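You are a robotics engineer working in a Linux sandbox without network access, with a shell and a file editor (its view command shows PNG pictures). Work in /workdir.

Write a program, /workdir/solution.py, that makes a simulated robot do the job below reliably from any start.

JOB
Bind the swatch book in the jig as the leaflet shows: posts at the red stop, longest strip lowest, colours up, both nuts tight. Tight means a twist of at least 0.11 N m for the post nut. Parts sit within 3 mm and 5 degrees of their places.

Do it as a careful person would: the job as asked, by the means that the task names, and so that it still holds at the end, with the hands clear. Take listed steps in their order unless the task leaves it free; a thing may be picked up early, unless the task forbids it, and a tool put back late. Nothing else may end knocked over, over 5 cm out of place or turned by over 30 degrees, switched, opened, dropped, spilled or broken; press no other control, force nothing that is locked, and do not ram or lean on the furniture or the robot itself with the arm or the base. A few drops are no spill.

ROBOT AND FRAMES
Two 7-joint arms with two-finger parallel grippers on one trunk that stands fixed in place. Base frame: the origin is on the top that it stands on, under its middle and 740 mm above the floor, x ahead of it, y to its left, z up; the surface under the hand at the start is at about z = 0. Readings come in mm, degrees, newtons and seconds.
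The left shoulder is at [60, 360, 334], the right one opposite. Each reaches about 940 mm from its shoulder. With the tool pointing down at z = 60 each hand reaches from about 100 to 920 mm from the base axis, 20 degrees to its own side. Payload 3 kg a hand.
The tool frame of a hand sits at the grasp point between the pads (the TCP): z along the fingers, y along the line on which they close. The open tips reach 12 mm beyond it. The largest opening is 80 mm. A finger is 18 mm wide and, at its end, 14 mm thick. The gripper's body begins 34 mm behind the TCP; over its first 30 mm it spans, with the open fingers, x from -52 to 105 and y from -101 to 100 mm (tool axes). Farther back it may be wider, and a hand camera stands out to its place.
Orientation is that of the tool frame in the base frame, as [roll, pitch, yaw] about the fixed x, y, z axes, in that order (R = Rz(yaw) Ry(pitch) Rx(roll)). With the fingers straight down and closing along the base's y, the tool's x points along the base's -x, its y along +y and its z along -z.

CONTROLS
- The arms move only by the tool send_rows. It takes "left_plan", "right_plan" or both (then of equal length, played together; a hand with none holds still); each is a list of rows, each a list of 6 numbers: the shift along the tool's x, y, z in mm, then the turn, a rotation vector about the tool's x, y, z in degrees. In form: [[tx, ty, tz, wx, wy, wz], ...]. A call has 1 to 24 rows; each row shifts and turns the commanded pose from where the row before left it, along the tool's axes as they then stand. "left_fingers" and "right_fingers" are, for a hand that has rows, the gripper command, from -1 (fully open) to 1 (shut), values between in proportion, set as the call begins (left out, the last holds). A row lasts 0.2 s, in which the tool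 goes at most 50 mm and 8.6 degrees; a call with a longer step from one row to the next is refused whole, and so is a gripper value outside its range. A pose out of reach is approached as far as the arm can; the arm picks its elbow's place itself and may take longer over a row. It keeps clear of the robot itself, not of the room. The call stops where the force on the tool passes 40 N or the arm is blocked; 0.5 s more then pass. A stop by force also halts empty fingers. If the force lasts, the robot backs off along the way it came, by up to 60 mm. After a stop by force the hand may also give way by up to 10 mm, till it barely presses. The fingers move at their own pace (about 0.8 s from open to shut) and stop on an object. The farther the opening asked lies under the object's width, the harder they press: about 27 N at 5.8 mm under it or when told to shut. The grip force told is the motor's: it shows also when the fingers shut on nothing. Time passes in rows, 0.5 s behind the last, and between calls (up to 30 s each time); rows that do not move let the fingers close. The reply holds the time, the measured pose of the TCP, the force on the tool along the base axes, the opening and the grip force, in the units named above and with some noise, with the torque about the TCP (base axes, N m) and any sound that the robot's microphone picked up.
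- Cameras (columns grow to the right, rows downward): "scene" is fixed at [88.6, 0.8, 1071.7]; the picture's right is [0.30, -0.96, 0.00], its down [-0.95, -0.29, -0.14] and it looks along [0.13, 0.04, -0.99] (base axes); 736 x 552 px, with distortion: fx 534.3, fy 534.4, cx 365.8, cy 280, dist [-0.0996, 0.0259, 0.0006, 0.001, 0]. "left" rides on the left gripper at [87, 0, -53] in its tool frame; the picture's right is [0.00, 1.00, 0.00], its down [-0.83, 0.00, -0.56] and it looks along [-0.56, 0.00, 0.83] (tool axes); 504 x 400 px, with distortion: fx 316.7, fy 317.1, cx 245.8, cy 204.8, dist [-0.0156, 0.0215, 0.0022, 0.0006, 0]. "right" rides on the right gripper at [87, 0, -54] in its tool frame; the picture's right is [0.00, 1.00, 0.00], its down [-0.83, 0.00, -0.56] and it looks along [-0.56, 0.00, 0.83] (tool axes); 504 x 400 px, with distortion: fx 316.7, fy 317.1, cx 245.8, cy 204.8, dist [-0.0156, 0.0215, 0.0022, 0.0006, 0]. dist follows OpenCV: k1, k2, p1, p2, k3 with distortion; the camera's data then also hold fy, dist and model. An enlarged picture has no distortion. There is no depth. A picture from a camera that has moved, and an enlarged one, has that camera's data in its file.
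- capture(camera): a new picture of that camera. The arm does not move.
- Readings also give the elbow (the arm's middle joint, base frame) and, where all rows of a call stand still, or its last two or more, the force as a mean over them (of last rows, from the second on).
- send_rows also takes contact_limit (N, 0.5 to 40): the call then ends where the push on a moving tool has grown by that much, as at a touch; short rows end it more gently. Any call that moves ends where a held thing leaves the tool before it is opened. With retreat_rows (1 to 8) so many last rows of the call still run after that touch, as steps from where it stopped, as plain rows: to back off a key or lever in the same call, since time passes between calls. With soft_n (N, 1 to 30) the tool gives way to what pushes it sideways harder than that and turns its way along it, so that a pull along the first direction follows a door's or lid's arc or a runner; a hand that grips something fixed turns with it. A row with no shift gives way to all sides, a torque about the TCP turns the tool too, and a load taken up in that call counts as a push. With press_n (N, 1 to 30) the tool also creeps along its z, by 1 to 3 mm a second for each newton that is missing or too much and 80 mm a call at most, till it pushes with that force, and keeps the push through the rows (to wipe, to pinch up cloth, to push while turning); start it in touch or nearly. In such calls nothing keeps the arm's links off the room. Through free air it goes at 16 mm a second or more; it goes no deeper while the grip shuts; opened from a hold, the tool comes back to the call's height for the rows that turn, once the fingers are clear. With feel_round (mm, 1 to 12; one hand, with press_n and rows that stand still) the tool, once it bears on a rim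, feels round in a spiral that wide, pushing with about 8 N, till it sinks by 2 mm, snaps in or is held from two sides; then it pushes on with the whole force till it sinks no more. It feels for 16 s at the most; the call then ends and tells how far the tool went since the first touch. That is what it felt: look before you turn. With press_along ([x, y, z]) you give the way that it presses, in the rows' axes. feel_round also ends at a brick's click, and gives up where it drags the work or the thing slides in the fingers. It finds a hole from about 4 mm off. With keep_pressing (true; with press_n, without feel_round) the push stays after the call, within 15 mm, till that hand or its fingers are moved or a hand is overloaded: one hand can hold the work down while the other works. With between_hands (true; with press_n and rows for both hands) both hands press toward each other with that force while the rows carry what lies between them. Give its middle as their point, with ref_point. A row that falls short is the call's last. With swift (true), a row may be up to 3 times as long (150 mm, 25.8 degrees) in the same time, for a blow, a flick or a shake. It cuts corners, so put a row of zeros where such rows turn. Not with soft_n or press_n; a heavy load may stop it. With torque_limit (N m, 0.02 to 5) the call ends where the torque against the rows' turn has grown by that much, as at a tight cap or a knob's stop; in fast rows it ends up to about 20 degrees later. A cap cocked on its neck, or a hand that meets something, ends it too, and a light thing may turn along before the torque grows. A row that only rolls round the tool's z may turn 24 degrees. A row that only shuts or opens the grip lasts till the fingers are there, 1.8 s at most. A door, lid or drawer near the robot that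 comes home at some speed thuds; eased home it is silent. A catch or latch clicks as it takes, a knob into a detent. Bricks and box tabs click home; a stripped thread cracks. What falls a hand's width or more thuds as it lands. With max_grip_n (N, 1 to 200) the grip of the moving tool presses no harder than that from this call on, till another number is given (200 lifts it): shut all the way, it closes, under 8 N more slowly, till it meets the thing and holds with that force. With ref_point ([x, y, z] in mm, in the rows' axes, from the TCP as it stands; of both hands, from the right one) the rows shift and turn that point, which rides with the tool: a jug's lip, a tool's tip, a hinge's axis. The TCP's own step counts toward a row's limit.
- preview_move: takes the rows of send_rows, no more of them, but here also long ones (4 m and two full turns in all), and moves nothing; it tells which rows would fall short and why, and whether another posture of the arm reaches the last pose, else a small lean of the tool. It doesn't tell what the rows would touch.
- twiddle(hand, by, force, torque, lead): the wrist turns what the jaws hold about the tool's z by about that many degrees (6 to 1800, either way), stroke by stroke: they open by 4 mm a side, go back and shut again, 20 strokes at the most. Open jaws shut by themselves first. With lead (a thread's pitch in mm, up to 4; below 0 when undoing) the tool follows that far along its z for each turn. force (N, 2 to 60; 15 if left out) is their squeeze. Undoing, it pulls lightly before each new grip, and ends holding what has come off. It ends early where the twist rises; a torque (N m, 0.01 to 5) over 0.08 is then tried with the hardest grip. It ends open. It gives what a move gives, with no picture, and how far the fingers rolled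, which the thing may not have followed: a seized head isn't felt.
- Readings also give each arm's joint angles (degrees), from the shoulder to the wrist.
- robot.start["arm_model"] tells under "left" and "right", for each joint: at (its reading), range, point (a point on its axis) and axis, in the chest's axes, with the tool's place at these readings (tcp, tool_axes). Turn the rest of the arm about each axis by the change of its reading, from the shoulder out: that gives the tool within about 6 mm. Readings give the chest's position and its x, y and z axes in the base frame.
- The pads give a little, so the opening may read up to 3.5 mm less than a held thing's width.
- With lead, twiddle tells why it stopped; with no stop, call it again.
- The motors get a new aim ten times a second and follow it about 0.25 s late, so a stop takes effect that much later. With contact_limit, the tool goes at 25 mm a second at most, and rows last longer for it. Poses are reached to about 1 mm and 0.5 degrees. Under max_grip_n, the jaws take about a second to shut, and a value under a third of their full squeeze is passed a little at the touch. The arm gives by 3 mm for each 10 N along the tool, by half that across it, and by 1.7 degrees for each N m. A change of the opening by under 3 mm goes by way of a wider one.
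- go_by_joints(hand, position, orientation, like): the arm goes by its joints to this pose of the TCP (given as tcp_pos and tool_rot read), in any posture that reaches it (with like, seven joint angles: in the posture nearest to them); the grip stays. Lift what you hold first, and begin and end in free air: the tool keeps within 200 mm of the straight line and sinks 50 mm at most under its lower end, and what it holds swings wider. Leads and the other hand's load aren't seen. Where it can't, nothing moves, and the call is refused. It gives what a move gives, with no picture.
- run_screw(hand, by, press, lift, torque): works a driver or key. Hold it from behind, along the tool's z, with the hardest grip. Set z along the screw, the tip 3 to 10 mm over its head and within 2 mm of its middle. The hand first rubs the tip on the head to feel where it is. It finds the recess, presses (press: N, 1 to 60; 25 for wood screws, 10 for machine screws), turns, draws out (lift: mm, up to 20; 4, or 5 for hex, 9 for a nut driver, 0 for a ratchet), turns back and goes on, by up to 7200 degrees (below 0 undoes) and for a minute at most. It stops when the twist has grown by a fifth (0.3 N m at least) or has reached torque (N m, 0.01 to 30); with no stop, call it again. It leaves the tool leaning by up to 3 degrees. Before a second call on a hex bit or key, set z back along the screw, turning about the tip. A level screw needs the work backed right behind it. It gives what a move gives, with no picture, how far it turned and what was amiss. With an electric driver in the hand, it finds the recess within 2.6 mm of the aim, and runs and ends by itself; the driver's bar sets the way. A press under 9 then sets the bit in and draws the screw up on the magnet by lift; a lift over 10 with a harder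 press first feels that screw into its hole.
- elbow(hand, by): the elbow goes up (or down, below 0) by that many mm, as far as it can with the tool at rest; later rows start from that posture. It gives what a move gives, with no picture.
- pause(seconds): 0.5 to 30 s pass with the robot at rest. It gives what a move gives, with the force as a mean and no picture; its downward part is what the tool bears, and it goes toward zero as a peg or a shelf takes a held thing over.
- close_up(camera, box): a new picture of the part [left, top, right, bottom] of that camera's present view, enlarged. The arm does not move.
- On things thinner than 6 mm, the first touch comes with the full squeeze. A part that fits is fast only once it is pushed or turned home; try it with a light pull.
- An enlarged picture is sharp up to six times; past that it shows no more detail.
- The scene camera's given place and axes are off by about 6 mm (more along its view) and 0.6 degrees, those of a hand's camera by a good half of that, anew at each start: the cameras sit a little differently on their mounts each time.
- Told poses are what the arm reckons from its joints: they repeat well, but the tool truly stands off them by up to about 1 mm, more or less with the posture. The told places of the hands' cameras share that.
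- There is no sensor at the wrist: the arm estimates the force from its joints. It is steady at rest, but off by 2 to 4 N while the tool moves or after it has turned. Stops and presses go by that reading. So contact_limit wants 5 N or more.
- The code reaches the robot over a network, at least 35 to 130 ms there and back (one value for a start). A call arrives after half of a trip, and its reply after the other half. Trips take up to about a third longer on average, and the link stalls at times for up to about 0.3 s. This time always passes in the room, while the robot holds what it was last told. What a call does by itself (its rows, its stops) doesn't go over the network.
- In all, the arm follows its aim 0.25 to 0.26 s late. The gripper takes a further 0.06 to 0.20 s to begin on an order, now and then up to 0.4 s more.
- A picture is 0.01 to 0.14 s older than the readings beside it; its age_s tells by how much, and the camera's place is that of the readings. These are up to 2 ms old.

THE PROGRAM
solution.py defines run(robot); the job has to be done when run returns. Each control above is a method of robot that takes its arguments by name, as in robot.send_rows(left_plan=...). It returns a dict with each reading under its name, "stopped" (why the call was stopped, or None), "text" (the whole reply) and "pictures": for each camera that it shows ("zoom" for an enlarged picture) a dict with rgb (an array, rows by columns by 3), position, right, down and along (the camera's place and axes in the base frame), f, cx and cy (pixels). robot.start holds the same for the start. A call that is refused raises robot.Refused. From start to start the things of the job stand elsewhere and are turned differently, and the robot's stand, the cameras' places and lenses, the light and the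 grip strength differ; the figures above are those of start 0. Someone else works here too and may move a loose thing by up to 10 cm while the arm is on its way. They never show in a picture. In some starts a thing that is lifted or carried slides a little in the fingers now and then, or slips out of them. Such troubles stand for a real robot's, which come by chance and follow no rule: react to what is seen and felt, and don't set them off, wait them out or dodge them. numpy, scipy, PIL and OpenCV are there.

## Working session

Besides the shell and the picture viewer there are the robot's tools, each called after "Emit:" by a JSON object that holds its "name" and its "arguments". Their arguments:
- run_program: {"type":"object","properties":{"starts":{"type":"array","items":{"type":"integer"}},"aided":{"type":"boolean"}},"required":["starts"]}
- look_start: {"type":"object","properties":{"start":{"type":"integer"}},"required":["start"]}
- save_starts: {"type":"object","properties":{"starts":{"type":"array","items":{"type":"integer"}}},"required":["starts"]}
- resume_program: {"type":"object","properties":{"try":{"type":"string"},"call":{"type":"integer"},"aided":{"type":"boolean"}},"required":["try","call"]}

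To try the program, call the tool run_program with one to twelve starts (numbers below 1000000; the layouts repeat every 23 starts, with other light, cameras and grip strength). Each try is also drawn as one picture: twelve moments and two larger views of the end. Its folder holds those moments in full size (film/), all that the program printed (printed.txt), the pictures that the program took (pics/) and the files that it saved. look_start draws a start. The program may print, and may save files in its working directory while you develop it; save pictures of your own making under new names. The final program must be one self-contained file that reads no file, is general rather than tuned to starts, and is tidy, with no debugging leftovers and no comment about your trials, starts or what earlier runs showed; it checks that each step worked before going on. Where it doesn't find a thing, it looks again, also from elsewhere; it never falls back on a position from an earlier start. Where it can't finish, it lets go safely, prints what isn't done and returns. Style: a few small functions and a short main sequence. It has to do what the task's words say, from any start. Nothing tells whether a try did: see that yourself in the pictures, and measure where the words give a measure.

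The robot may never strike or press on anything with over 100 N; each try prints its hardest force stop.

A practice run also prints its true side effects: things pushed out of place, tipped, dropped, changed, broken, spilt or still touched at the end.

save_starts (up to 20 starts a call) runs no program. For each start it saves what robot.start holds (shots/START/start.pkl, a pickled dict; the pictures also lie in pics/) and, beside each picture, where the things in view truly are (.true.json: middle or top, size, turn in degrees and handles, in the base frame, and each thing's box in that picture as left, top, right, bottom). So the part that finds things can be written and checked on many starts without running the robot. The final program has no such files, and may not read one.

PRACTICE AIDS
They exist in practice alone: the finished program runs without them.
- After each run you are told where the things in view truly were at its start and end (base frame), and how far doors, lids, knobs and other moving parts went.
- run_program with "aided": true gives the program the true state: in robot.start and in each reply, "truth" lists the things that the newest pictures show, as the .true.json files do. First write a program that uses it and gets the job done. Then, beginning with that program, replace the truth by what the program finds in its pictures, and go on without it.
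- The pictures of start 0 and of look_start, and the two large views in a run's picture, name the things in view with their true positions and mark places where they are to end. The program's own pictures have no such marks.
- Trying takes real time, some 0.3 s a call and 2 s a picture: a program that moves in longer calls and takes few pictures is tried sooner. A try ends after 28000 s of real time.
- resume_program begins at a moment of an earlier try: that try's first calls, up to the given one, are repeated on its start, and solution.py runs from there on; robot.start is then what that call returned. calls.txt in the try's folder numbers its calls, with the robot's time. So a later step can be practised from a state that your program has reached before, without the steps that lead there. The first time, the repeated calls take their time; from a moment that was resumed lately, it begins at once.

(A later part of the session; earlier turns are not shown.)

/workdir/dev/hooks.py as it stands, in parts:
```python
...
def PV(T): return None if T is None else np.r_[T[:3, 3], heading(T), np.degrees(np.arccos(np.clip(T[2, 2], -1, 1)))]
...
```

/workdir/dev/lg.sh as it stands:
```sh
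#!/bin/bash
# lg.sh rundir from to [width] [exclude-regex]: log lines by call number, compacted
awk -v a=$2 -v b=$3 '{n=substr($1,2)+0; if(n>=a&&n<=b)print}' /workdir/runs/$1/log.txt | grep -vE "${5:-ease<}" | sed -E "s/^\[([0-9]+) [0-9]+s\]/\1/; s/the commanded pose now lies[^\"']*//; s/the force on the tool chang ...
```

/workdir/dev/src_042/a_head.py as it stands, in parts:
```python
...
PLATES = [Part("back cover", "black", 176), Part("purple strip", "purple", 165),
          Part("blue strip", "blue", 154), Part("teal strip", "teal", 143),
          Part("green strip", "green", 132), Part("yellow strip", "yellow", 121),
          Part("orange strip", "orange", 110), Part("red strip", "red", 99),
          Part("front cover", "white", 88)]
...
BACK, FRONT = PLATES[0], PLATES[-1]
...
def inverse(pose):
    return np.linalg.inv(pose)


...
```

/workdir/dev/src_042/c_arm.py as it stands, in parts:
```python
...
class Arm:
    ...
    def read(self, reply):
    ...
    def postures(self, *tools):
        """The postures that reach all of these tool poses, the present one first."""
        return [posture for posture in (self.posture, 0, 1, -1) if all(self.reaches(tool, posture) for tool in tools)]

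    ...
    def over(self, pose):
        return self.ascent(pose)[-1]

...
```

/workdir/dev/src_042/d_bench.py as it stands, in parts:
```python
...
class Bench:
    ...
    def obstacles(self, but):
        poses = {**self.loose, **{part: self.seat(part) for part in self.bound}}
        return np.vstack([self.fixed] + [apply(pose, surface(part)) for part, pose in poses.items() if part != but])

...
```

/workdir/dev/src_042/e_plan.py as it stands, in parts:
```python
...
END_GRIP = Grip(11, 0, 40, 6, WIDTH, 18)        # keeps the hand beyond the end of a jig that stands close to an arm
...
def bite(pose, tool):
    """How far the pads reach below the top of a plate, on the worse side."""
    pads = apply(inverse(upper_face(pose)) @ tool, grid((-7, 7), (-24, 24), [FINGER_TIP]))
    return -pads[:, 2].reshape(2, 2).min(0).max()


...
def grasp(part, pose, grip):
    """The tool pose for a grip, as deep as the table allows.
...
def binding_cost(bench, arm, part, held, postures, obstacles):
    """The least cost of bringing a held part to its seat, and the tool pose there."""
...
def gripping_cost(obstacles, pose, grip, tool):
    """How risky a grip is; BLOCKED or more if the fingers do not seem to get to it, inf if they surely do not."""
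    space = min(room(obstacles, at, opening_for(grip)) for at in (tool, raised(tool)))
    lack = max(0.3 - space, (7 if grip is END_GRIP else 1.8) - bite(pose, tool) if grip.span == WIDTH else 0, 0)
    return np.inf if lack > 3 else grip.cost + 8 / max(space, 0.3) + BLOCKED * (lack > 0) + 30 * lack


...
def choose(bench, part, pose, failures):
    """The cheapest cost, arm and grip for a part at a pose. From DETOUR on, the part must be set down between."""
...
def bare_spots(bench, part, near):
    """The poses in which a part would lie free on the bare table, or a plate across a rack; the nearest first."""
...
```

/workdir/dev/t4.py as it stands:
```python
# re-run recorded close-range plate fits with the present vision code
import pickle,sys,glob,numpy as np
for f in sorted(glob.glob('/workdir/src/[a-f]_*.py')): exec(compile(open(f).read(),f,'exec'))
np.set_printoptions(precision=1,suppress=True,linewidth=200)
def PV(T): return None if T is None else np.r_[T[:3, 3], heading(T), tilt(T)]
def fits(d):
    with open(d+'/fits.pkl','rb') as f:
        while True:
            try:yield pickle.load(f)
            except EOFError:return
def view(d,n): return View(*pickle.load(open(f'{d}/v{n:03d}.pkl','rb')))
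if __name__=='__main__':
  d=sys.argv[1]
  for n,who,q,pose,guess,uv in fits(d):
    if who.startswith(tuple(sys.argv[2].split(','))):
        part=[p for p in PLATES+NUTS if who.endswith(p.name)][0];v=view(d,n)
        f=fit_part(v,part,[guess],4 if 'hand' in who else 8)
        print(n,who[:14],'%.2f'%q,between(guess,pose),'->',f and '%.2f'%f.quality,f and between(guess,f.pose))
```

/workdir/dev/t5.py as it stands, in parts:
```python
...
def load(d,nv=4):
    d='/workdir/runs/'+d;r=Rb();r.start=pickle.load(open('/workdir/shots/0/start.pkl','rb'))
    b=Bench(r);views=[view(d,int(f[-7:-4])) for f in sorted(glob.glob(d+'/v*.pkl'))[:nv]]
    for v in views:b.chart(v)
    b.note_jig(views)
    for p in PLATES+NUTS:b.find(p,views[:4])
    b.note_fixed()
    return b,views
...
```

```bash
cd /workdir && cat src/f_task.py
```

```text
# ---------------------------------------------------------------- handling parts

def in_hand(arm, part, held, view=None):
    """The pose of a held part in the tool frame; None if it is gone or no longer sits much as it did."""
    if not arm.loaded:
        return None
    view = view or arm.look()
    guesses = [arm.pose @ turn(y=lean) @ held for lean in ((0, -8, 8) if part in PLATES else [0])]
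    fit = fit_part(view, part, guesses, 4) or fit_part(view, part, guesses, 10) or fit_part(view, part, guesses, 4, 0.47)
    return inverse(arm.pose) @ fit.pose if fit else None


def lay_flat(bench, arm, plate):
    """Moves a plate that is gripped askew just off what it leans on; carried far, it would twist out."""
    way = flattening(bench, arm, plate)
    if way:
        (step, lift), start = way, arm.pose
        arm.move(lift @ start, lift @ step @ start, shift(z=2) @ step @ start, pace=5, contact_limit=15)
        bench.loose[plate] = shift(*(arm.pose - start)[:2, 3]) @ level(bench.loose[plate], THICK)
        let_go(arm)
    return bool(way)


def shove(bench, arm, plate):
    """Pushes a steeply rolled plate, which would twist in a grip, off what it leans on with the open fingers."""
    downhill, obstacles = upper_face(bench.loose[plate])[:2, 2], bench.obstacles(plate)
    step = shift(*35 * downhill / np.linalg.norm(downhill))
    for start in (shift(z=lift) @ arm.pose for lift in range(2, 40, 2)):
        if all(room(obstacles, at, arm.opening, arm.opening) > 2 for at in stages(start, step)):
            arm.move(start, step @ start, pace=4, contact_limit=10)
            break
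    arm.lift()


def pick(bench, arm, part, grip):
    """Grips a part under the hand and lifts it; gives its pose in the tool frame, or None."""
    above = grasp(part, bench.loose[part], grip) @ shift(z=-28)
    if not (arm.move(*arm.ascent(above)[::-1], above, opening=opening_for(grip)) and bench.sight(part, arm.look())):
        return None
    pose = bench.loose[part]
    tool = grasp(part, pose, grip)
    start = tool @ shift(z=-11 if grip.span == WIDTH else -20)
    if not (close(tool @ shift(z=-28), above, 6, 6) and arm.ease(start)):
        return None
    arm.move(tool, pace=2, contact_limit=8)
    if grip.span == WIDTH and abs(tool[:, 1] @ pose[:, 2]) > 0.32:
        shove(bench, arm, part)
        return None
    if between(arm.pose, tool)[2] < 2.2 or (grip.span == WIDTH and bite(pose, arm.pose) > 1):
        arm.fingers(0)
        if arm.stopped:
            arm.fingers(0)
        if -8 < arm.opening - grip.span < 2:
            held = inverse(arm.pose) @ pose
            if grip.span == WIDTH and is_skewed(held) and lay_flat(bench, arm, part):
                return None
            arm.move(shift(z=30) @ arm.pose, pace=10)
            seen = in_hand(arm, part, held)
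            return held if seen is None and arm.loaded else seen
        arm.fingers(max(opening_for(grip), arm.opening + 6))
    arm.move(above)
    return None


def hover(bench, arm, part, tool):
    """Brings a hand over a tool pose and looks; tells whether the part is there."""
    bench.make_way_for(arm)
    return arm.travel(arm.over(tool), tool, opening=80) and bench.sight(part, arm.look())


def slide(bench, part, step):
    """Presses the finger tips on a part and slides it along; it lags a little behind them."""
    _, arm, tool, opening = pressing(bench, part, step)
    bench.make_way_for(arm)
    if arm.travel(shift(z=18) @ tool, tool, step @ tool, opening=opening):
        arm.move(shift(z=-5) @ tool, pace=2, contact_limit=6)
        start, lag = arm.pose, 4 * step[:3, 3] / np.linalg.norm(step[:3, 3])
        arm.move(start, start, start, shift(*lag) @ step @ start, pace=3, press_n=7)
        bench.loose[part] = shift(*(arm.pose - start)[:2, 3] - lag[:2]) @ bench.loose[part]
    arm.lift()


def make_room(bench, part, failures):
    """Looks closely at a part that seems hemmed in and, if it is, slides it or a neighbour; False if it cannot."""
    _, arm, tool, _ = pressing(bench, part, shift())
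    if not (arm and hover(bench, arm, part, tool)) or choose(bench, part, bench.loose[part], [])[0] < BLOCKED:
        return bool(arm)
    near = [other for other, pose in bench.loose.items() if close(pose, bench.loose[part], 130, 181)]
    for movable, slides in ((near, 1), ([part], 2)):
        cost, other, step = clearing(bench, part, movable, slides)
        if cost < (BLOCKED if slides == 1 else choose(bench, part, bench.loose[part], failures)[0]):
            slide(bench, other, step)
            return True
    return False


def fetch(bench, part, failures):
    """One try at picking a part up; gives the arm and the part's pose in its tool frame, which is None if it failed."""
    held, hemmed_in = None, False
    for looks in range(4):
        cost, arm, grip = choose(bench, part, bench.loose[part], failures)
        if cost >= BLOCKED and not hemmed_in:
            hemmed_in = True
            if make_room(bench, part, failures):
                return None, None
        if arm is None:
            del bench.loose[part]
            return None, None
        pose = bench.loose[part]
        tool = grasp(part, pose, grip)
        if looks and close(arm.pose, arm.over(tool), 40, 35) and arm.reaches(tool, arm.posture):
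            held = pick(bench, arm, part, grip)
            break
        if not hover(bench, arm, part, tool):
            break
    if held is None or cost >= DETOUR:
        failures.append((arm, grip, pose))
    return arm, held


def resting(part, seat, held):
    """The tool pose that brings a held part as near its seat as the finger tips allow."""
    tool = seat @ inverse(held)
    tips = apply(inverse(held), grid((-9, 9), (-40, 40), [FINGER_TIP]))[:, 2].min()
    return shift(z=max(0.3, 0.8 - tips - (0 if part in NUTS else THICK))) @ tool


def let_go(arm):
    arm.fingers(np.clip(arm.opening + 9, NUT_OPENING, 80))
    arm.lift()


def unload(arm):
    """Lowers whatever the hand still holds till it touches, and lets go of it."""
    if arm.loaded:
        arm.move(shift(z=FINGER_TIP - arm.pose[2, 3]) @ arm.pose, pace=5, contact_limit=8)
        let_go(arm)


def set_down(bench, arm, part, held, origin):
    """Lays a held part on the bare table, or else where it came from."""
    held, origin = inverse(arm.pose) @ upright(part, arm.pose @ held), upright(part, origin)
    for spot in (free_spot(bench, arm, part, held), origin):
        tool = None if spot is None else resting(part, spot, held)
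        if tool is not None and arm.loaded and arm.travel(shift(z=8) @ tool, tool):
            arm.move(tool, pace=2, contact_limit=8)
            let_go(arm)
            bench.loose[part] = spot
    unload(arm)


def tip_over(bench, arm, nut):
    """Gives a toppled nut a quarter turn towards its foot and lets it go just above the table."""
    tool = tipping(bench, arm, nut)
    if tool is None:
        return
    above = shift(z=70) @ tool
    if arm.travel(above @ turn(y=-TIPPING), tool) and arm.move(above, tool, contact_limit=10):
        arm.fingers(WIDTH)
        bench.loose[nut] = level(tool, 0)
    if tilt(arm.pose) > 10:
        arm.move(above, above @ turn(y=-TIPPING))


def hand_over(bench, giver, plate, held):
    """Lets the other hand take an overturned plate from its coloured side; gives the arm that holds it, and how."""
    taker = bench.arms[giver is bench.arms[0]]
    seen = in_hand(giver, plate, held) if giver.travel(giver.ready) and taker.travel(taker.ready) else None
    if seen is not None and giver.hold_out() and taker.hold_out():
        pose, place = giver.pose @ seen, inverse(seen)[0, 3]
        place += 24 if plate.length / 2 - place > 54 else -24
        tool = min((pose @ shift(place, 0, 5) @ turn(z=yaw) @ DOWN for yaw in (0, 180)), key=lambda tool: effort(taker, tool))
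        if taker.move(tool @ shift(z=-25), opening=WIDTH + 14) and taker.move(tool, pace=4, contact_limit=10):
            taker.fingers(0)
        if taker.loaded:
            held = inverse(taker.pose) @ giver.pose @ seen
            giver.fingers(WIDTH + 14)
    for arm in (giver, taker) if taker.loaded else (taker, giver):
        if tilt(arm.pose) > 30:
            arm.move(arm.pose @ shift(z=-60), arm.ready)
    return taker if taker.loaded else giver, held


def look_at_book(bench, arm, part, held, tool):
    """Holds a nut over its post, or a plate beside its seat, and measures it and the book in one picture."""
    middle = apply(inverse(tool) @ bench.book, (np.mean(hole_places(BACK)), 0, 0))
    obstacles = bench.obstacles(part)
    stands = [raised(tool @ shift(middle[0] - ahead, middle[1] + aside), 85)
              for ahead in (35, 10) for aside in (-55, 55) if part in PLATES]
    stands += [raised(tool, 85), arm.over(tool @ shift(y=55))]
    stand = min(stands, key=lambda stand: (not arm.postures(stand, tool), room(obstacles, stand, WIDTH) < 5))
    if not (arm.travel(stand, tool) or (arm.loaded and arm.travel(arm.over(tool), tool))):
        return None
    view = arm.look()
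    held = in_hand(arm, part, held, view)
    if held is not None:
        view.hide(apply(arm.pose @ held, np.r_[surface(part), surface(part) - (0, 0, THICK)]))
        bench.note_book(view)
    return held


def lay_in_jig(bench, arm, part, held):
    """Lowers the back cover and rubs it round under a light push, so that it drops between the stops."""
    seat = bench.seat(part)
    if not arm.ease(shift(z=5) @ seat @ inverse(held)):
        return False
    arm.move(seat @ inverse(held), pace=2, contact_limit=8)
    arm.move(arm.pose, arm.pose, arm.pose, press_n=6)
    height = arm.pose[2, 3] - (seat @ inverse(held))[2, 3]
    corners = np.array([(-1, -1), (-1, 1), (1, 1), (1, -1), (0, 0)]) * RUB
    arm.move(*[seat @ shift(x, y, height) @ inverse(held) for x, y in corners], pace=0.85, press_n=6)
    return True


def thread(bench, arm, part, held):
    """Lowers a plate over both posts; tells whether they have come through its holes."""
    seat = bench.seat(part)
    tips = POST_HEIGHT - THICK * (PLATES.index(part) - 1)
    for x, y in AIMS:
        tool = seat @ shift(x, y) @ inverse(held)
        if not arm.ease(shift(z=tips + 2) @ tool):
            return False
        arm.move(shift(z=tips - 6) @ tool, pace=1.5, contact_limit=8)
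        held = in_hand(arm, part, held)
        if held is None:
            return False
        holes = apply(inverse(seat) @ arm.pose @ held, grid(hole_places(part), [0]))
        if holes[:, 2].max() < tips - 3 and abs(holes[:, 1]).max() < 3:
            end = resting(part, seat @ shift(x / 2, y / 2), held)
            if not arm.move(end, pace=4, contact_limit=12):
                arm.move(end, pace=4, contact_limit=8)
            return True
        arm.move(shift(z=8) @ arm.pose)
    return False


def turn_tight(bench, arm, nut):
    """Turns the nut between the fingers till the twist stops them; gives how far that was, or None.

    Close to the arm's base the strokes are kept short, since long ones swing the wrist against it.
    """
    rolled, middle = 0, shift(*arm.pose[:2, 3], bench.seat(nut)[2, 3] + NUT_KNURL + 3)
    short = abs(arm.posture)
    for _ in range(60 if short else 8):
        stroke = max(6, arm.leeway(1)) if short else 720
        reply = arm.read(arm.robot.twiddle(hand=arm.side, by=stroke, force=15, torque=TWIST, lead=PITCH))
        rolled += reply["fingers rolled"]
        if arm.stopped:
            return rolled if "torque asked" in arm.stopped else None
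        if not arm.move(middle @ turn(z=heading(arm.pose) + short * arm.leeway(-1)) @ DOWN):
            break
    return None


def screw_on(bench, arm, part, held):
    """Sets a nut on the tip of its post and runs it down; tells whether the tip went in."""
    seat = bench.seat(part)
    tip = POST_HEIGHT - THICK * (len(PLATES) - 1)
    for aside, ahead in AIMS[1:]:
        tool = min(placings(part, seat, held), key=lambda tool: abs(between(arm.pose, tool)[5])) @ shift(ahead, aside)
        if not arm.ease(shift(z=tip + 2) @ tool):
            return False
        arm.move(shift(z=tip - 5.5) @ tool, pace=0.7, contact_limit=5.5)
        held = in_hand(arm, part, held)
        if held is None:
            return False
        if between(seat, arm.pose @ held)[2] < tip - 2.5:
            turn_tight(bench, arm, part)
            return True
        arm.move(shift(z=8) @ arm.pose)
    return False


def deliver(bench, arm, part, held):
    """Puts a held part in its place or, failing that, on the table, and looks where it has ended up."""
    put = lay_in_jig if part is BACK else screw_on if part in NUTS else thread
    origin = bench.loose.pop(part)
    if part in PLATES and held[2, 2] > 0:
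        arm, held = hand_over(bench, arm, part, held)
        bench.make_way_for(arm)
    cost, tool = binding_cost(bench, arm, part, held, [arm.posture], bench.obstacles(part))
    if cost < np.inf:
        seen = look_at_book(bench, arm, part, held, tool)
        if seen is not None and put(bench, arm, part, seen):
            let_go(arm)
    elif part in NUTS and held[2, 2] > -0.7:
        tip_over(bench, arm, part)
    if arm.loaded:
        set_down(bench, arm, part, held, origin)
    arm.lift(opening=80)
    bench.loose.setdefault(part, bench.seat(part))
    bench.sight(part, arm.look())


def bind(bench, part):
    """Brings one part to its place in the book, trying again till it is seen there."""
    failures = []
    for _ in range(16):
        if part not in bench.loose:
            bench.search(part)
        if not can_seat(bench, part):
            raise Unfinished("no hand has room over its place")
        arm, held = fetch(bench, part, failures)
        if held is not None:
            deliver(bench, arm, part, held)
        if part in bench.bound:
            return
    raise Unfinished("I could not bring it to its place")


def try_nut(bench, nut):
    """Takes hold of a nut on its post and tightens it; tells whether it was tight already."""
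    obstacles = bench.obstacles(nut)
    options = [(arm, grasp(nut, bench.seat(nut), grip)) for arm in bench.arms for grip in grips(nut, bench.seat(nut))]
    arm, tool = min(options, key=lambda option: effort(*option) + placing_cost(
        option[0], obstacles, option[1], NUT_OPENING, [option[0].posture]))
    bench.make_way_for(arm)
    if not (arm.travel(arm.over(tool), tool, opening=NUT_OPENING) and arm.move(arm.ascent(tool)[0], tool, pace=4, contact_limit=10)):
        raise Unfinished("I cannot get at the " + nut.name)
    rolled = turn_tight(bench, arm, nut)
    let_go(arm)
    return rolled is not None and rolled < 45


def tighten(bench):
    """Tries both nuts in turn till neither gives any more."""
    if not any(all([try_nut(bench, nut) for nut in NUTS]) for _ in range(4)):
        raise Unfinished("the nuts do not get tight")


def run(robot):
    bench = Bench(robot)
    try:
        for part in PLATES + NUTS:
            bind(bench, part)
        tighten(bench)
        print("The swatch book is bound.")
    except (Unfinished, robot.Refused) as reason:
        left = [part.name for part in PLATES + NUTS if part not in bench.bound] + ["tightening the nuts"]
        print(f"Stopped at: {left[0]} ({reason}). Not done: {', '.join(left)}.")
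    for arm in bench.arms:
        unload(arm)
        arm.park()
```

```bash
cd /workdir && cat src/b_vision.py; cat dev/t23.py; echo ------; cat dev/t24.py; echo -----; cat dev/t5.py; cat dev/xr.sh dev/skip.py dev/mkd.sh dev/mk.sh
```

```text
# ---------------------------------------------------------------- pictures

class View:
    """An undistorted picture, the pose of its camera, and which of its pixels the robot hides."""

    def __init__(self, picture, camera, balance, blocks):
        self.rgb = picture["rgb"].astype(np.float32) * np.float32(balance)
        self.focal, self.centre = picture["f"], np.array([picture["cx"], picture["cy"]])
        self.camera = camera
        self.smooth = cv2.GaussianBlur(self.rgb, (0, 0), 0.8)
        self.clear = np.pad(np.ones_like(self.rgb[2:-2, 2:-2, 0]), 2)
        for corners in blocks:
            self.hide(corners)
        self.hsv = cv2.cvtColor(self.smooth, cv2.COLOR_RGB2HSV)
        self.hsv[..., 0] = wrap(self.hsv[..., 0], 140)
        self.hsv[..., 2] /= 255
        self.hsv[..., 2] /= self.table_light()

    def hide(self, points):
        hull = cv2.convexHull(np.int32(np.clip(self.project(points), -1e4, 1e4)))
        cv2.fillConvexPoly(self.clear, hull, 0)
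        cv2.polylines(self.clear, [hull], True, 0, 5)

    def table_light(self):
        """The brightness of the table round each pixel."""
        table, value = self.paint("table"), self.hsv[..., 2]
        mean = ((table * value).sum() + 0.5) / (table.sum() + 1)
        spread = [cv2.blur(cv2.blur(image, (61, 61)), (61, 61)) for image in (table * value, table)]
        return (spread[0] + 0.02 * mean) / (spread[1] + 0.02)

    def paint(self, name, any_light=False):
        hue, saturation, brightness = PAINTS[name]
        low, high = np.array([hue, saturation, (0, 9) if any_light else brightness], np.float32).T
        return cv2.inRange(self.hsv, low, high) / np.float32(255) * self.clear

    def project(self, points):
        local = apply(inverse(self.camera), points)
        return local[..., :2] / np.maximum(local[..., 2:], 1) * self.focal + self.centre

    def in_line(self, first, second):
        """Whether two places lie within 18 mm of one line of sight."""
        ray, other = (pose[:3, 3] - self.camera[:3, 3] for pose in (first, second))
        return np.linalg.norm(np.cross(ray, other)) < 18 * np.linalg.norm(ray)

    def shows(self, image, points):
        """The values of an image of this view at points of the room; 0 outside it."""
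        return sample(image, self.project(points))


def sample(image, pixels):
    pixels = np.clip(pixels, -1e4, 1e4).astype(np.float32)
    if pixels.ndim == 2:
        return sample(image, pixels[None])[0]
    return cv2.remap(image, pixels[..., 0], pixels[..., 1], cv2.INTER_LINEAR)


def white_balance(picture):
    """Gains that give the table its own colour."""
    rgb = cv2.GaussianBlur(picture["rgb"].astype(np.float32), (0, 0), 1.5)
    table = cv2.inRange(cv2.cvtColor(rgb, cv2.COLOR_RGB2HSV), (58, 0.11, 40), (170, 0.45, 245)) > 0
    if table.mean() < 0.05:
        return np.ones(3)
    colour = np.median(rgb[table], axis=0)
    return TABLE_RGB * colour[1] / colour


# ---------------------------------------------------------------- outlines
# An outline is a function of the eye's place in the thing's frame. It gives groups of edge points
# (point, tangent, drop to the other edge of a side face in sight), each group with its paint.

def line(start, end, count):
    start, end = np.array(start, float), np.array(end, float)
    steps = (np.arange(count)[:, None] + 1) / (count + 1)
    tangent = (end - start) / np.linalg.norm(end - start)
    return np.c_[start + steps * (end - start), np.tile(tangent, (count, 1)), np.zeros(count)]


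def with_sides(edges, eye, height):
    outward = np.cross(edges[:, 3:6], (0, 0, 1))
    edges[:, 6] = height * (((eye - edges[:, :3]) * outward).sum(1) > 0)
    return edges


def at_foot(edges):
    """Moves edge points down their side faces, to where a plate stands out against what is behind it."""
    return edges - edges[:, 6:] * (0, 0, 1, 0, 0, 0, 2)


def polygon(corners, z, spacing):
    sides = zip(corners, corners[1:] + corners[:1])
    return np.vstack([line((*a, z), (*b, z), max(1, int(np.hypot(*np.subtract(a, b)) / spacing)))
                      for a, b in sides])


def rectangle(length, width, z, spacing):
    x, y = length / 2, width / 2
    return polygon([(-x, -y), (x, -y), (x, y), (-x, y)], z, spacing)


def ring(x, z, radius, count):
    angle = np.linspace(0, -2 * np.pi, count, endpoint=False)
    cos, sin, zero = np.cos(angle), np.sin(angle), np.zeros(count)
    return np.c_[x + radius * cos, radius * sin, z + zero, sin, -cos, zero, zero]


def silhouette(profile, x, eye, count):
    """Edge points round an upright turned part."""
    points = np.vstack([ring(x, z, radius, 48)[:, :3] for radius, z in profile])
    ahead = points.mean(0) - eye
    right = np.cross(ahead, (0.01, 0.02, 1))
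    axes = np.array([right, np.cross(ahead, right), ahead])
    seen = (points - eye) @ (axes.T / np.linalg.norm(axes, axis=1))
    flat = seen[:, :2] / seen[:, 2:]
    hull = cv2.convexHull(np.float32(1000 * flat), clockwise=True, returnPoints=False).ravel()
    hull = np.r_[hull, hull[0]]
    run = np.r_[0, np.cumsum(np.linalg.norm(np.diff(flat[hull], axis=0), axis=1))]
    at = np.linspace(0, run[-1], count, endpoint=False)
    here, onward = (np.stack([np.interp(s, run, axis) for axis in points[hull].T], 1)
                    for s in (at, at + run[-1] / 300))
    tangent = (onward - here) / np.linalg.norm(onward - here, axis=1, keepdims=True)
    return np.c_[here, tangent, np.zeros(count)]


def hole_places(plate):
    return [plate.length / 2 - distance for distance in HOLES]


def posts_outline(covered, places):
    profile = ((3, covered), (3, POST_HEIGHT - 5), (1.7, POST_HEIGHT))
    return lambda eye: [(silhouette(profile, x, eye, 30), "brass") for x in places]


def plate_outline(plate):
    def outline(eye):
        rim = at_foot(with_sides(rectangle(plate.length, WIDTH, 0, 3), eye, THICK))
        if plate is BACK:
            return [(rim, plate.paint)] + posts_outline(0, hole_places(BACK))(eye)
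        holes = [with_sides(ring(x, 0, HOLE_RADIUS, 16), eye, THICK) for x in hole_places(plate)]
        return [(edges, plate.paint) for edges in [rim] + holes]
    return outline


def jig_outline(eye):
    half = [(95.8, 30.85), (70.1, 30.85), (70.1, 25.85), (88.8, 25.85)]
    red = polygon(half + [(x, -y) for x, y in reversed(half)], STOP_HEIGHT, 2.5)
    grey = red * (-1, -1, 1, -1, -1, 1, 1)
    return [(with_sides(rectangle(209.6, 90, 6.8, 8), eye, 7), None),
            (with_sides(rectangle(169.6, 39.6, BED_HEIGHT, 8), eye, 9), None),
            (with_sides(red, eye, 12), "red"), (with_sides(grey, eye, 12), None)]


def nut_outline(eye):
    return [(silhouette(NUT_PROFILE, 0, eye, 60), "brass")]


def fingers_outline(opening):
    right = np.vstack([line(start, end, 10) for start, end in FINGER_EDGES])
    right[:, 1] += opening / 2
    return lambda eye: [(right, None), (right * (1, -1, 1, -1, 1, -1, 1), None)]


ARM_FOOT = np.r_[ring(0, 0, 80, 24), ring(0, 40, 76, 24)][:, :3]


def finger_blocks(tool, opening):
    """The corners of the tip and of the shank of either finger."""
    tip = grid((-9, 9), (0, 14.5), (-6, 12))
    shank = np.r_[grid((-10, 10), (7, 15.5), [-5]), grid((-11, 11), (22, 36), [-34])]
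    return [apply(tool, (block + (0, opening / 2, 0)) * (1, side, 1))
            for block in (tip, shank) for side in (1, -1)]


# ---------------------------------------------------------------- fitting outlines to pictures

Fit = namedtuple("Fit", "pose quality support")


def find_edges(view, pose, edges, inside, reach):
    """Seeks each edge point's edge across the outline: gives pixel, normal and whether found."""
    points = apply(pose, edges[:, :3])
    pixels = view.project(points)
    along = view.project(points + 0.05 * edges[:, 3:6] @ pose[:3, :3].T) - pixels
    normal = along[:, ::-1] * (-1, 1) / (np.linalg.norm(along, axis=1, keepdims=True) + 1e-9)
    steps = np.arange(-np.ceil(reach) - 1, np.ceil(reach) + 1.1, 0.5)
    track = pixels[:, None] + steps[:, None] * normal[:, None]
    slope = gaussian_filter1d(np.sqrt(sample(view.smooth, track) + 10), 1.0, axis=1, order=1)
    slope = np.linalg.norm(slope, axis=2)
    before, at, after = slope[:, :-2], slope[:, 1:-1], slope[:, 2:]
    track, steps = track[:, 1:-1], steps[1:-1]
    score = np.sqrt(at) * (at >= before) * (at > after) * (at > 0.06) * (sample(view.clear, track) > 0.9)
    score *= 1 - 0.4 * (steps / steps[-1]) ** 2
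    if inside is not None:
        score *= 0.3 + sample(inside, track - 2 * normal[:, None]) * (
            1 - 0.5 * sample(inside, track + 2 * normal[:, None]))
    best = np.arange(len(edges)), score.argmax(1)
    peak = (before - after)[best] / np.minimum((before - 2 * at + after)[best], -1e-9) / 4
    return track[best] + np.clip(peak, -0.25, 0.25)[:, None] * normal, normal, score[best] > 0


def misses(view, pose, edges, targets, normal):
    """By how many pixels each point misses its edge, and how that changes with the pose."""
    upper, lower = edges[:, :3], edges[:, :3] - edges[:, 6:] * (0, 0, 1)
    miss = [((view.project(apply(pose, points)) - targets) * normal).sum(1) for points in (upper, lower)]
    is_lower = abs(miss[1]) < abs(miss[0])
    points, miss = np.where(is_lower[:, None], lower, upper), np.where(is_lower, miss[1], miss[0])
    nudges = [axis + 0 * points for axis in np.eye(3)]
    nudges += [np.radians(np.cross(axis, points)) for axis in np.eye(3)]
    moved = ((view.project(apply(pose, points + 0.01 * np.array(nudges))) - targets) * normal).sum(2)
    return miss, np.c_[(moved - miss).T / 0.01, np.ones(len(miss))]


def fit_outline(view, outline, guess, doubt, reach):
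    """Moves an outline from a guess onto the picture's edges.

    doubt is how far each of the six coordinates may be off, reach how far off (mm) an edge is
    sought. A seventh unknown takes up the swelling of the outline by blur. The quality is the
    share of the points in sight that end on an edge, as a mean over the groups of the outline.
    The support ranks rival fits: it grows with each group that is seen to fit.
    """
    scale = view.focal / np.linalg.norm(guess[:3, 3] - view.camera[:3, 3])
    finest = max(2.0, 0.6 * scale)
    stiffness = np.diag(np.r_[doubt, 0.4] ** -2.0)
    pose, swelling, paints = guess, 0.0, {None: None}
    for span in np.r_[np.geomspace(max(reach * scale, finest), finest, 5), finest]:
        groups = outline(apply(inverse(pose), view.camera[:3, 3]))
        paints.update({paint: view.paint(paint) for _, paint in groups if paint not in paints})
        finds = [find_edges(view, pose, edges, paints[paint], span) for edges, paint in groups]
        targets, normal, found = (np.concatenate(part) for part in zip(*finds))
        edges = np.vstack([edges for edges, _ in groups])
        for tolerance in span * np.array([0.6, 0.3, 0.2]):
            miss, slopes = misses(view, pose, edges, targets - swelling * normal, normal)
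            weight = found * np.where(edges[:, 6], 0.3, 1) / (1 + (miss / tolerance) ** 2) ** 2
            weighted = slopes.T * weight * (2 / span) ** 2
            pull = stiffness @ np.r_[between(guess, pose), swelling]
            step = -np.linalg.solve(weighted @ slopes + stiffness, weighted @ miss + pull)
            pose, swelling = pose @ shift(*step[:3]) @ turn(*step[3:6]), swelling + step[6]
    in_sight = view.shows(view.clear, apply(pose, edges[:, :3])) > 0.9
    hit = found & in_sight & (abs(miss) < 0.4 * finest)
    cuts = np.cumsum([len(edges) for edges, _ in groups])[:-1]
    shares = [hits.sum() / seen.sum() for hits, seen in zip(np.split(hit, cuts), np.split(in_sight, cuts))
              if seen.mean() > 0.3]
    return Fit(pose, np.mean(shares) if shares else 0.0, sum(shares) - 0.35 * len(shares) - 0.1 * abs(swelling))


def best_fit(view, outline, guesses, doubt, reach):
    fits = [fit_outline(view, outline, guess, doubt, reach) for guess in guesses]
    return max(fits, key=lambda fit: fit.support, default=Fit(None, 0.0, 0.0))


# ---------------------------------------------------------------- finding things

CELL = 2.5
MAP_X, MAP_Y = np.arange(-60, 620, CELL), np.arange(-700, 1000, CELL)


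def from_above(view, image, z):
    """An image of the view, laid onto the level plane at a height."""
    return view.shows(image, grid(MAP_X, MAP_Y, [z]).reshape(len(MAP_X), len(MAP_Y), 3))


def match(layers, z, angles, count, least):
    """The best level poses of a pattern: layers are pairs of a map and a weight function of x, y."""
    cells = np.argwhere(sum(image for image, _ in layers) > 0.5)
    if len(cells) == 0:
        return []
    low, high = cells.min(0), cells.max(0) + 1
    x, y = np.mgrid[-50:51, -50:51] * CELL
    scores = []
    for angle in np.radians(angles):
        along, across = x * np.cos(angle) + y * np.sin(angle), y * np.cos(angle) - x * np.sin(angle)
        scores.append(sum(cv2.filter2D(image[low[0]:high[0], low[1]:high[1]], -1,
                                       np.float32(weights(along, across)), borderType=cv2.BORDER_CONSTANT)
                          for image, weights in layers))
    best, turned, poses = np.max(scores, 0), np.argmax(scores, 0), []
    while len(poses) < count and best.max() > least:
        i, j = np.unravel_index(best.argmax(), best.shape)
        poses.append(shift(MAP_X[low[0] + i], MAP_Y[low[1] + j], z) @ turn(z=angles[turned[i, j]]))
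        best[max(i - 8, 0):i + 9, max(j - 8, 0):j + 9] = 0
    return poses


def patch(length, width, rim=8):
    """Weights that ask for a filled rectangle with an empty rim."""
    def weights(x, y):
        beyond = np.maximum(abs(x) - length / 2, abs(y) - width / 2)
        inner, outer = beyond < 0, (beyond > 2) & (beyond < 2 + rim)
        return inner / inner.sum() - outer / outer.sum()
    return weights


def painted(view, part, pose):
    """The share of the part in sight that has its paint, in light or shade."""
    spots = apply(pose, grid((-5, 0, 5), (-5, 0, 5), (8, 12, 16)) if part in NUTS
                  else grid(np.linspace(-0.45, 0.45, 16) * part.length, (-18, -9, 9, 18)))
    return view.shows(view.paint(part.paint, True), spots).sum() / max(view.shows(view.clear, spots).sum(), 8)


def has_title(view, pose):
    """Whether the print of the front cover shows on a plate; None if that spot is out of sight."""
    spots = apply(pose, grid(range(-7, 14), range(10, 23)))
    light = view.shows(view.rgb[..., 1], spots).reshape(21, 13).mean(0)
    if view.shows(view.clear, spots).mean() < 0.9:
        return None
    return light[4:10].min() < 0.88 * min(light[:4].max(), light[10:].max())


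def lookalikes(part, pose):
    """The poses in which a part covers much the same place."""
    if part not in NUTS:
        return [pose, pose @ turn(z=180)]
    middle = shift(*apply(pose, (0, 0, NUT_MIDDLE)))
    ways = [(0, 0), (0, 180)] + [(yaw, 90) for yaw in range(0, 360, 30)]
    return [middle @ turn(z=yaw) @ turn(y=pitch) @ shift(z=-NUT_MIDDLE) for yaw, pitch in ways]


def fit_nut(view, guess, reach):
    doubt = (reach, reach, 1, 0.3, 0.3, 0.1) if tilt(guess) < 45 else (1, reach, reach, 12, 0.3, 0.1)
    return fit_outline(view, nut_outline, guess, doubt, min(reach, 5))


def fit_part(view, part, guesses, reach=8, least=0.58):
    """The best fit of a part from some guesses, or None if it does not look like that part."""
    if part in NUTS:
        fit = max((fit_nut(view, guess, reach) for guess in guesses),
                  key=lambda fit: fit.support + 0.09 * (fit.pose[2, 2] > 0.7))
        return fit if fit.quality > 0.5 and painted(view, part, fit.pose) > 0.6 else None
    if guesses[0][2, 2] < 0:
        fit = fit_part(view, part._replace(paint="underside"), [guess @ FLIP for guess in guesses], reach, least)
        return fit and fit._replace(pose=fit.pose @ FLIP)
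    fit = max((best_fit(view, plate_outline(part), guesses, span * np.array([1, 1, 0.75, 1.25, 0.75, 0.75]), span)
               for span in ((reach, 3) if part is BACK else [reach])), key=lambda fit: fit.support)
    if fit.quality < (0.45 if part is BACK else least) or fit.pose[2, 3] < -6 or painted(view, part, fit.pose) < 0.5:
        return None
    lowest = apply(fit.pose, rectangle(part.length, WIDTH, -THICK, 3)[:, :3])[:, 2].min()
    return fit._replace(pose=shift(z=max(0.0, -lowest)) @ fit.pose)


def find_part(view, part, floor, overturned):
    """Fits of everything that looks like a part, or like its underside, and lies at about this height."""
    if part in NUTS:
        painting = from_above(view, view.paint(part.paint), floor + 12)
        guesses = match([(painting, patch(20, 20, 14))], floor, [0], 6, 0.4)
    else:
        painting = from_above(view, view.paint("underside" if overturned else part.paint), floor + 9)
        guesses = match([(painting, patch(part.length, WIDTH))], floor + 9, np.arange(0, 180, 6), 3, 0.45)
    fits = [fit_part(view, part, lookalikes(part, guess @ FLIP if overturned else guess)) for guess in guesses]
    fits = [fit for fit in fits if fit and fit.pose[2, 3] < 70]
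    if overturned:
        return [fit for fit in fits if fit.quality > 0.8
                and not any(has_title(view, pose) for pose in lookalikes(part, fit.pose @ FLIP))]
    return [fit for fit in fits if (part not in NUTS or fit.quality > 0.65) and (part is not FRONT or has_title(view, fit.pose))]


def find_jig(view):
    def stop(x, y):
        inner = (x > 70) & (x < 97) & (abs(y) < 32) & ((x > 88) | (abs(y) > 25))
        outer = (x > 50) & (x < 112) & (abs(y) < 20) & (abs(x - 92) > 10)
        return inner / inner.sum() - outer / outer.sum()
    dull = np.maximum(view.paint("grey"), view.paint("black"))
    layers = [(from_above(view, view.paint("red"), 15), stop), (from_above(view, dull, 7), patch(210, 90))]
    guesses = [level(pose, 0) for pose in match(layers, 0, np.arange(0, 360, 3), 3, 0.7)]
    fit = best_fit(view, jig_outline, guesses, (5, 5, 0.5, 0.1, 0.1, 3), 4)
    return fit if fit.quality > 0.5 else None
exec(open('/workdir/dev/t5.py').read().split("if __name__=='__main__':\n  for")[0])
b,_=load('035_start21',5);red=PLATES[7]
for p in PLATES[:7]:b.loose.pop(p,None);b.bound.append(p)
b.loose[red]=[f[3] for f in fits('/workdir/runs/035_start21') if f[0]==326][0]
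print(PV(b.loose[red]),choose(b,red,b.loose[red],[]))
for dist in (10,20,40,80):
  print(dist,[a for a in range(0,360,45) if slides_freely(b,red,shift(*apply(turn(z=a+106),(dist,0,0))))])
t=time.time();print(clearing(b,red,[red],1)[0]);c,o,s=clearing(b,red,[red],2);print(c,PV(s),time.time()-t,choose(b,red,s@b.loose[red],[]),PV(pressing(b,red,s)[2]))
b,_=load('035_start32',5)
for p in PLATES+NUTS:
    if p is FRONT:
        b.loose[p]=shift(83,243,3)@turn(z=-173)
        c,a,tool,_=pressing(b,p,shift());print('press',c,PV(tool))
        t=time.time();c,o,s=clearing(b,p,[p],1);print(c,PV(s),time.time()-t,PV(pressing(b,p,s)[2]));b.loose[p]=s@b.loose[p]
    c,a,g=choose(b,p,b.loose[p],[]);print(p.name,can_seat(b,p),round(c,1),a.side,tuple(g[:4]))
    if c>60 and p is FRONT:
        a.pose=grasp(p,b.loose[p],g);t=time.time();s=free_spot(b,a,p,inverse(a.pose)@b.loose[p]);c,a,g=choose(b,p,s,[]);print('    spot',PV(s),round(c,1),a.side,tuple(g[:4]),round(time.time()-t,1))
    del b.loose[p];b.bound.append(p)
------
exec(open('/workdir/dev/t5.py').read().split("if __name__=='__main__':\n  for")[0])
b,_=load('035_start32',5);L=b.arms[0]
for p in PLATES[:8]:b.loose.pop(p,None);b.bound.append(p)
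top=b.loose[FRONT]=shift(83,243,3)@turn(z=-173);ob=b.obstacles(None)
for x,y,f in grid((-1, 1), (-1, 1), (-1, 1))*(30,14,47):
  for yaw in range(0,360,5):
    tool=level(top @ shift(x, y)) @ turn(z=yaw) @ DOWN @ shift(0, f, -FINGER_TIP)
    if L.column_gap(tool)>-3:print(x,y,f,yaw,PV(tool),round(L.column_gap(tool),1),L.postures(tool),L.postures(L.over(tool)),room(ob,shift(z=8)@tool,80,64))
-----
# offline survey from a run's recorded views
import sys;sys.path.insert(0,'/workdir/dev')
exec(open('/workdir/dev/t4.py').read().split("if __name__")[0])
import re,os,time
class Rb: pass
def load(d,nv=4):
    d='/workdir/runs/'+d;r=Rb();r.start=pickle.load(open('/workdir/shots/0/start.pkl','rb'))
    b=Bench(r);views=[view(d,int(f[-7:-4])) for f in sorted(glob.glob(d+'/v*.pkl'))[:nv]]
    for v in views:b.chart(v)
    b.note_jig(views)
    for p in PLATES+NUTS:b.find(p,views[:4])
    b.note_fixed()
    return b,views
if __name__=='__main__':
  for d in sys.argv[1:]:
    b,views=load(d);lf=b.leaflets();lf=lf[lf[:,2]==0]
    print('==',d,PV(b.jig),'leaf',lf[::8,:2].astype(int).tolist())
    for p in PLATES+NUTS:
        if p not in b.loose:print('  missing',p.name);continue
        t=time.time();c,a,g=choose(b,p,b.loose[p],[])
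        tool=grasp(p,b.loose[p],g) if a else None
        print('  ',p.name[:6],PV(b.loose[p]).round().astype(int),round(c,1),a and a.side[0],g and tuple(g[:4]),a and set(a.postures(tool,raised(tool))),a and 'tilt %.0f'%tilt(tool))
        del b.loose[p];b.bound.append(p)
#!/bin/sh
# xr.sh N [extra]: builds a solution that resumes with N parts already bound
cd /workdir; N=$1; shift; cat > /tmp/xr.py <<F


_bi = Bench.__init__
def _binit(self, robot):
    _bi(self, robot); self.bound = (PLATES + NUTS)[:$N]
Bench.__init__ = _binit
def run(robot):
    _run(resumed(robot))
F
dev/mkd.sh dev/rs.py /tmp/xr.py "$@"


_bind1 = bind
def bind(bench, part):
    if part not in bench.bound: _bind1(bench, part)
_fetch1 = fetch; _fc = {}
def fetch(b, p, f):
    _fc[p] = _fc.get(p, 0) + 1
    if _fc[p] > 7: raise Unfinished("enough fetching")
    return _fetch1(b, p, f)
#!/bin/sh
cd /workdir; dev/mk.sh src/[a-f]_*.py dev/hooks.py "$@"; python -m pyflakes solution.py 2>/dev/null | head
#!/bin/sh
cd /workdir; cat "$@" > solution.py; python -c "import ast;ast.parse(open('solution.py').read())"
```

```bash
cd /workdir && cat > dev/t25.py <<'E'
exec(open('/workdir/dev/t5.py').read().split("if __name__=='__main__':\n  for")[0])
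b,_=load('035_start32',5)
print('jig',PV(b.jig))
for p in b.loose:print(p.name,PV(b.loose[p]).round())
b.loose.pop(BACK);b.bound.append(BACK)
p=PLATES[1]
c,a,g=choose(b,p,b.loose[p],[]);print(c,a.side,g)
ob=b.obstacles(p)
n=0
for s in bare_spots(b,p,b.loose[p]):
    if s[2,3]>10:
        tool=grasp(p,s,END_GRIP)
        print(PV(s).round(),round(gripping_cost(ob,s,END_GRIP,tool),1),[set(a.postures(tool,a.over(tool))) for a in b.arms],round(bite(s,tool),1),round(choose(b,p,s,[])[0],1), [round(binding_cost(b,a,p,inverse(tool)@s,[0],ob)[0],1) for a in b.arms])
E
python dev/t25.py; ls runs | tail; dev/lg.sh runs/042* 0 400 200 | head -80
```

```text
jig [219.7 349.    0.   90.    0. ]
back cover [354. 260.  14. 119.   5.]
purple strip [ 182.  -60.   13. -168.   14.]
blue strip [ 180.  735.   13. -177.    7.]
teal strip [219. 573.  11. 180.   1.]
green strip [215. 643.  10. 177.   2.]
yellow strip [214. 128.  11. 178.   1.]
orange strip [218.  46.  11. 179.   1.]
red strip [219. 498.  11. 180.   1.]
front cover [  87.  238.   10. -173.    4.]
first nut [331. 128.   0.   0.   0.]
second nut [445. 115.  -0.  -0.   0.]
65.52287913337325 left Grip(place=np.float64(66.5), yaw=0, lean=0, depth=7, span=50.0, cost=np.float64(0.25))
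[ 215.  -31.   15. -180.    0.] inf [{0}, {0, -1}] 9.1 64.1 [np.float64(5.2), inf]
[225. -31.  15.   0.   0.] 21.5 [{0}, {0}] 9.1 28.3 [np.float64(5.2), inf]
035_start32
035_start42
035_start61
036_start32
037_start32
038_start32
039_start21
040_start21
041_start21
042_start32awk: fatal: cannot open file `/workdir/runs/runs/042_start32/log.txt' for reading: No such file or directory
```

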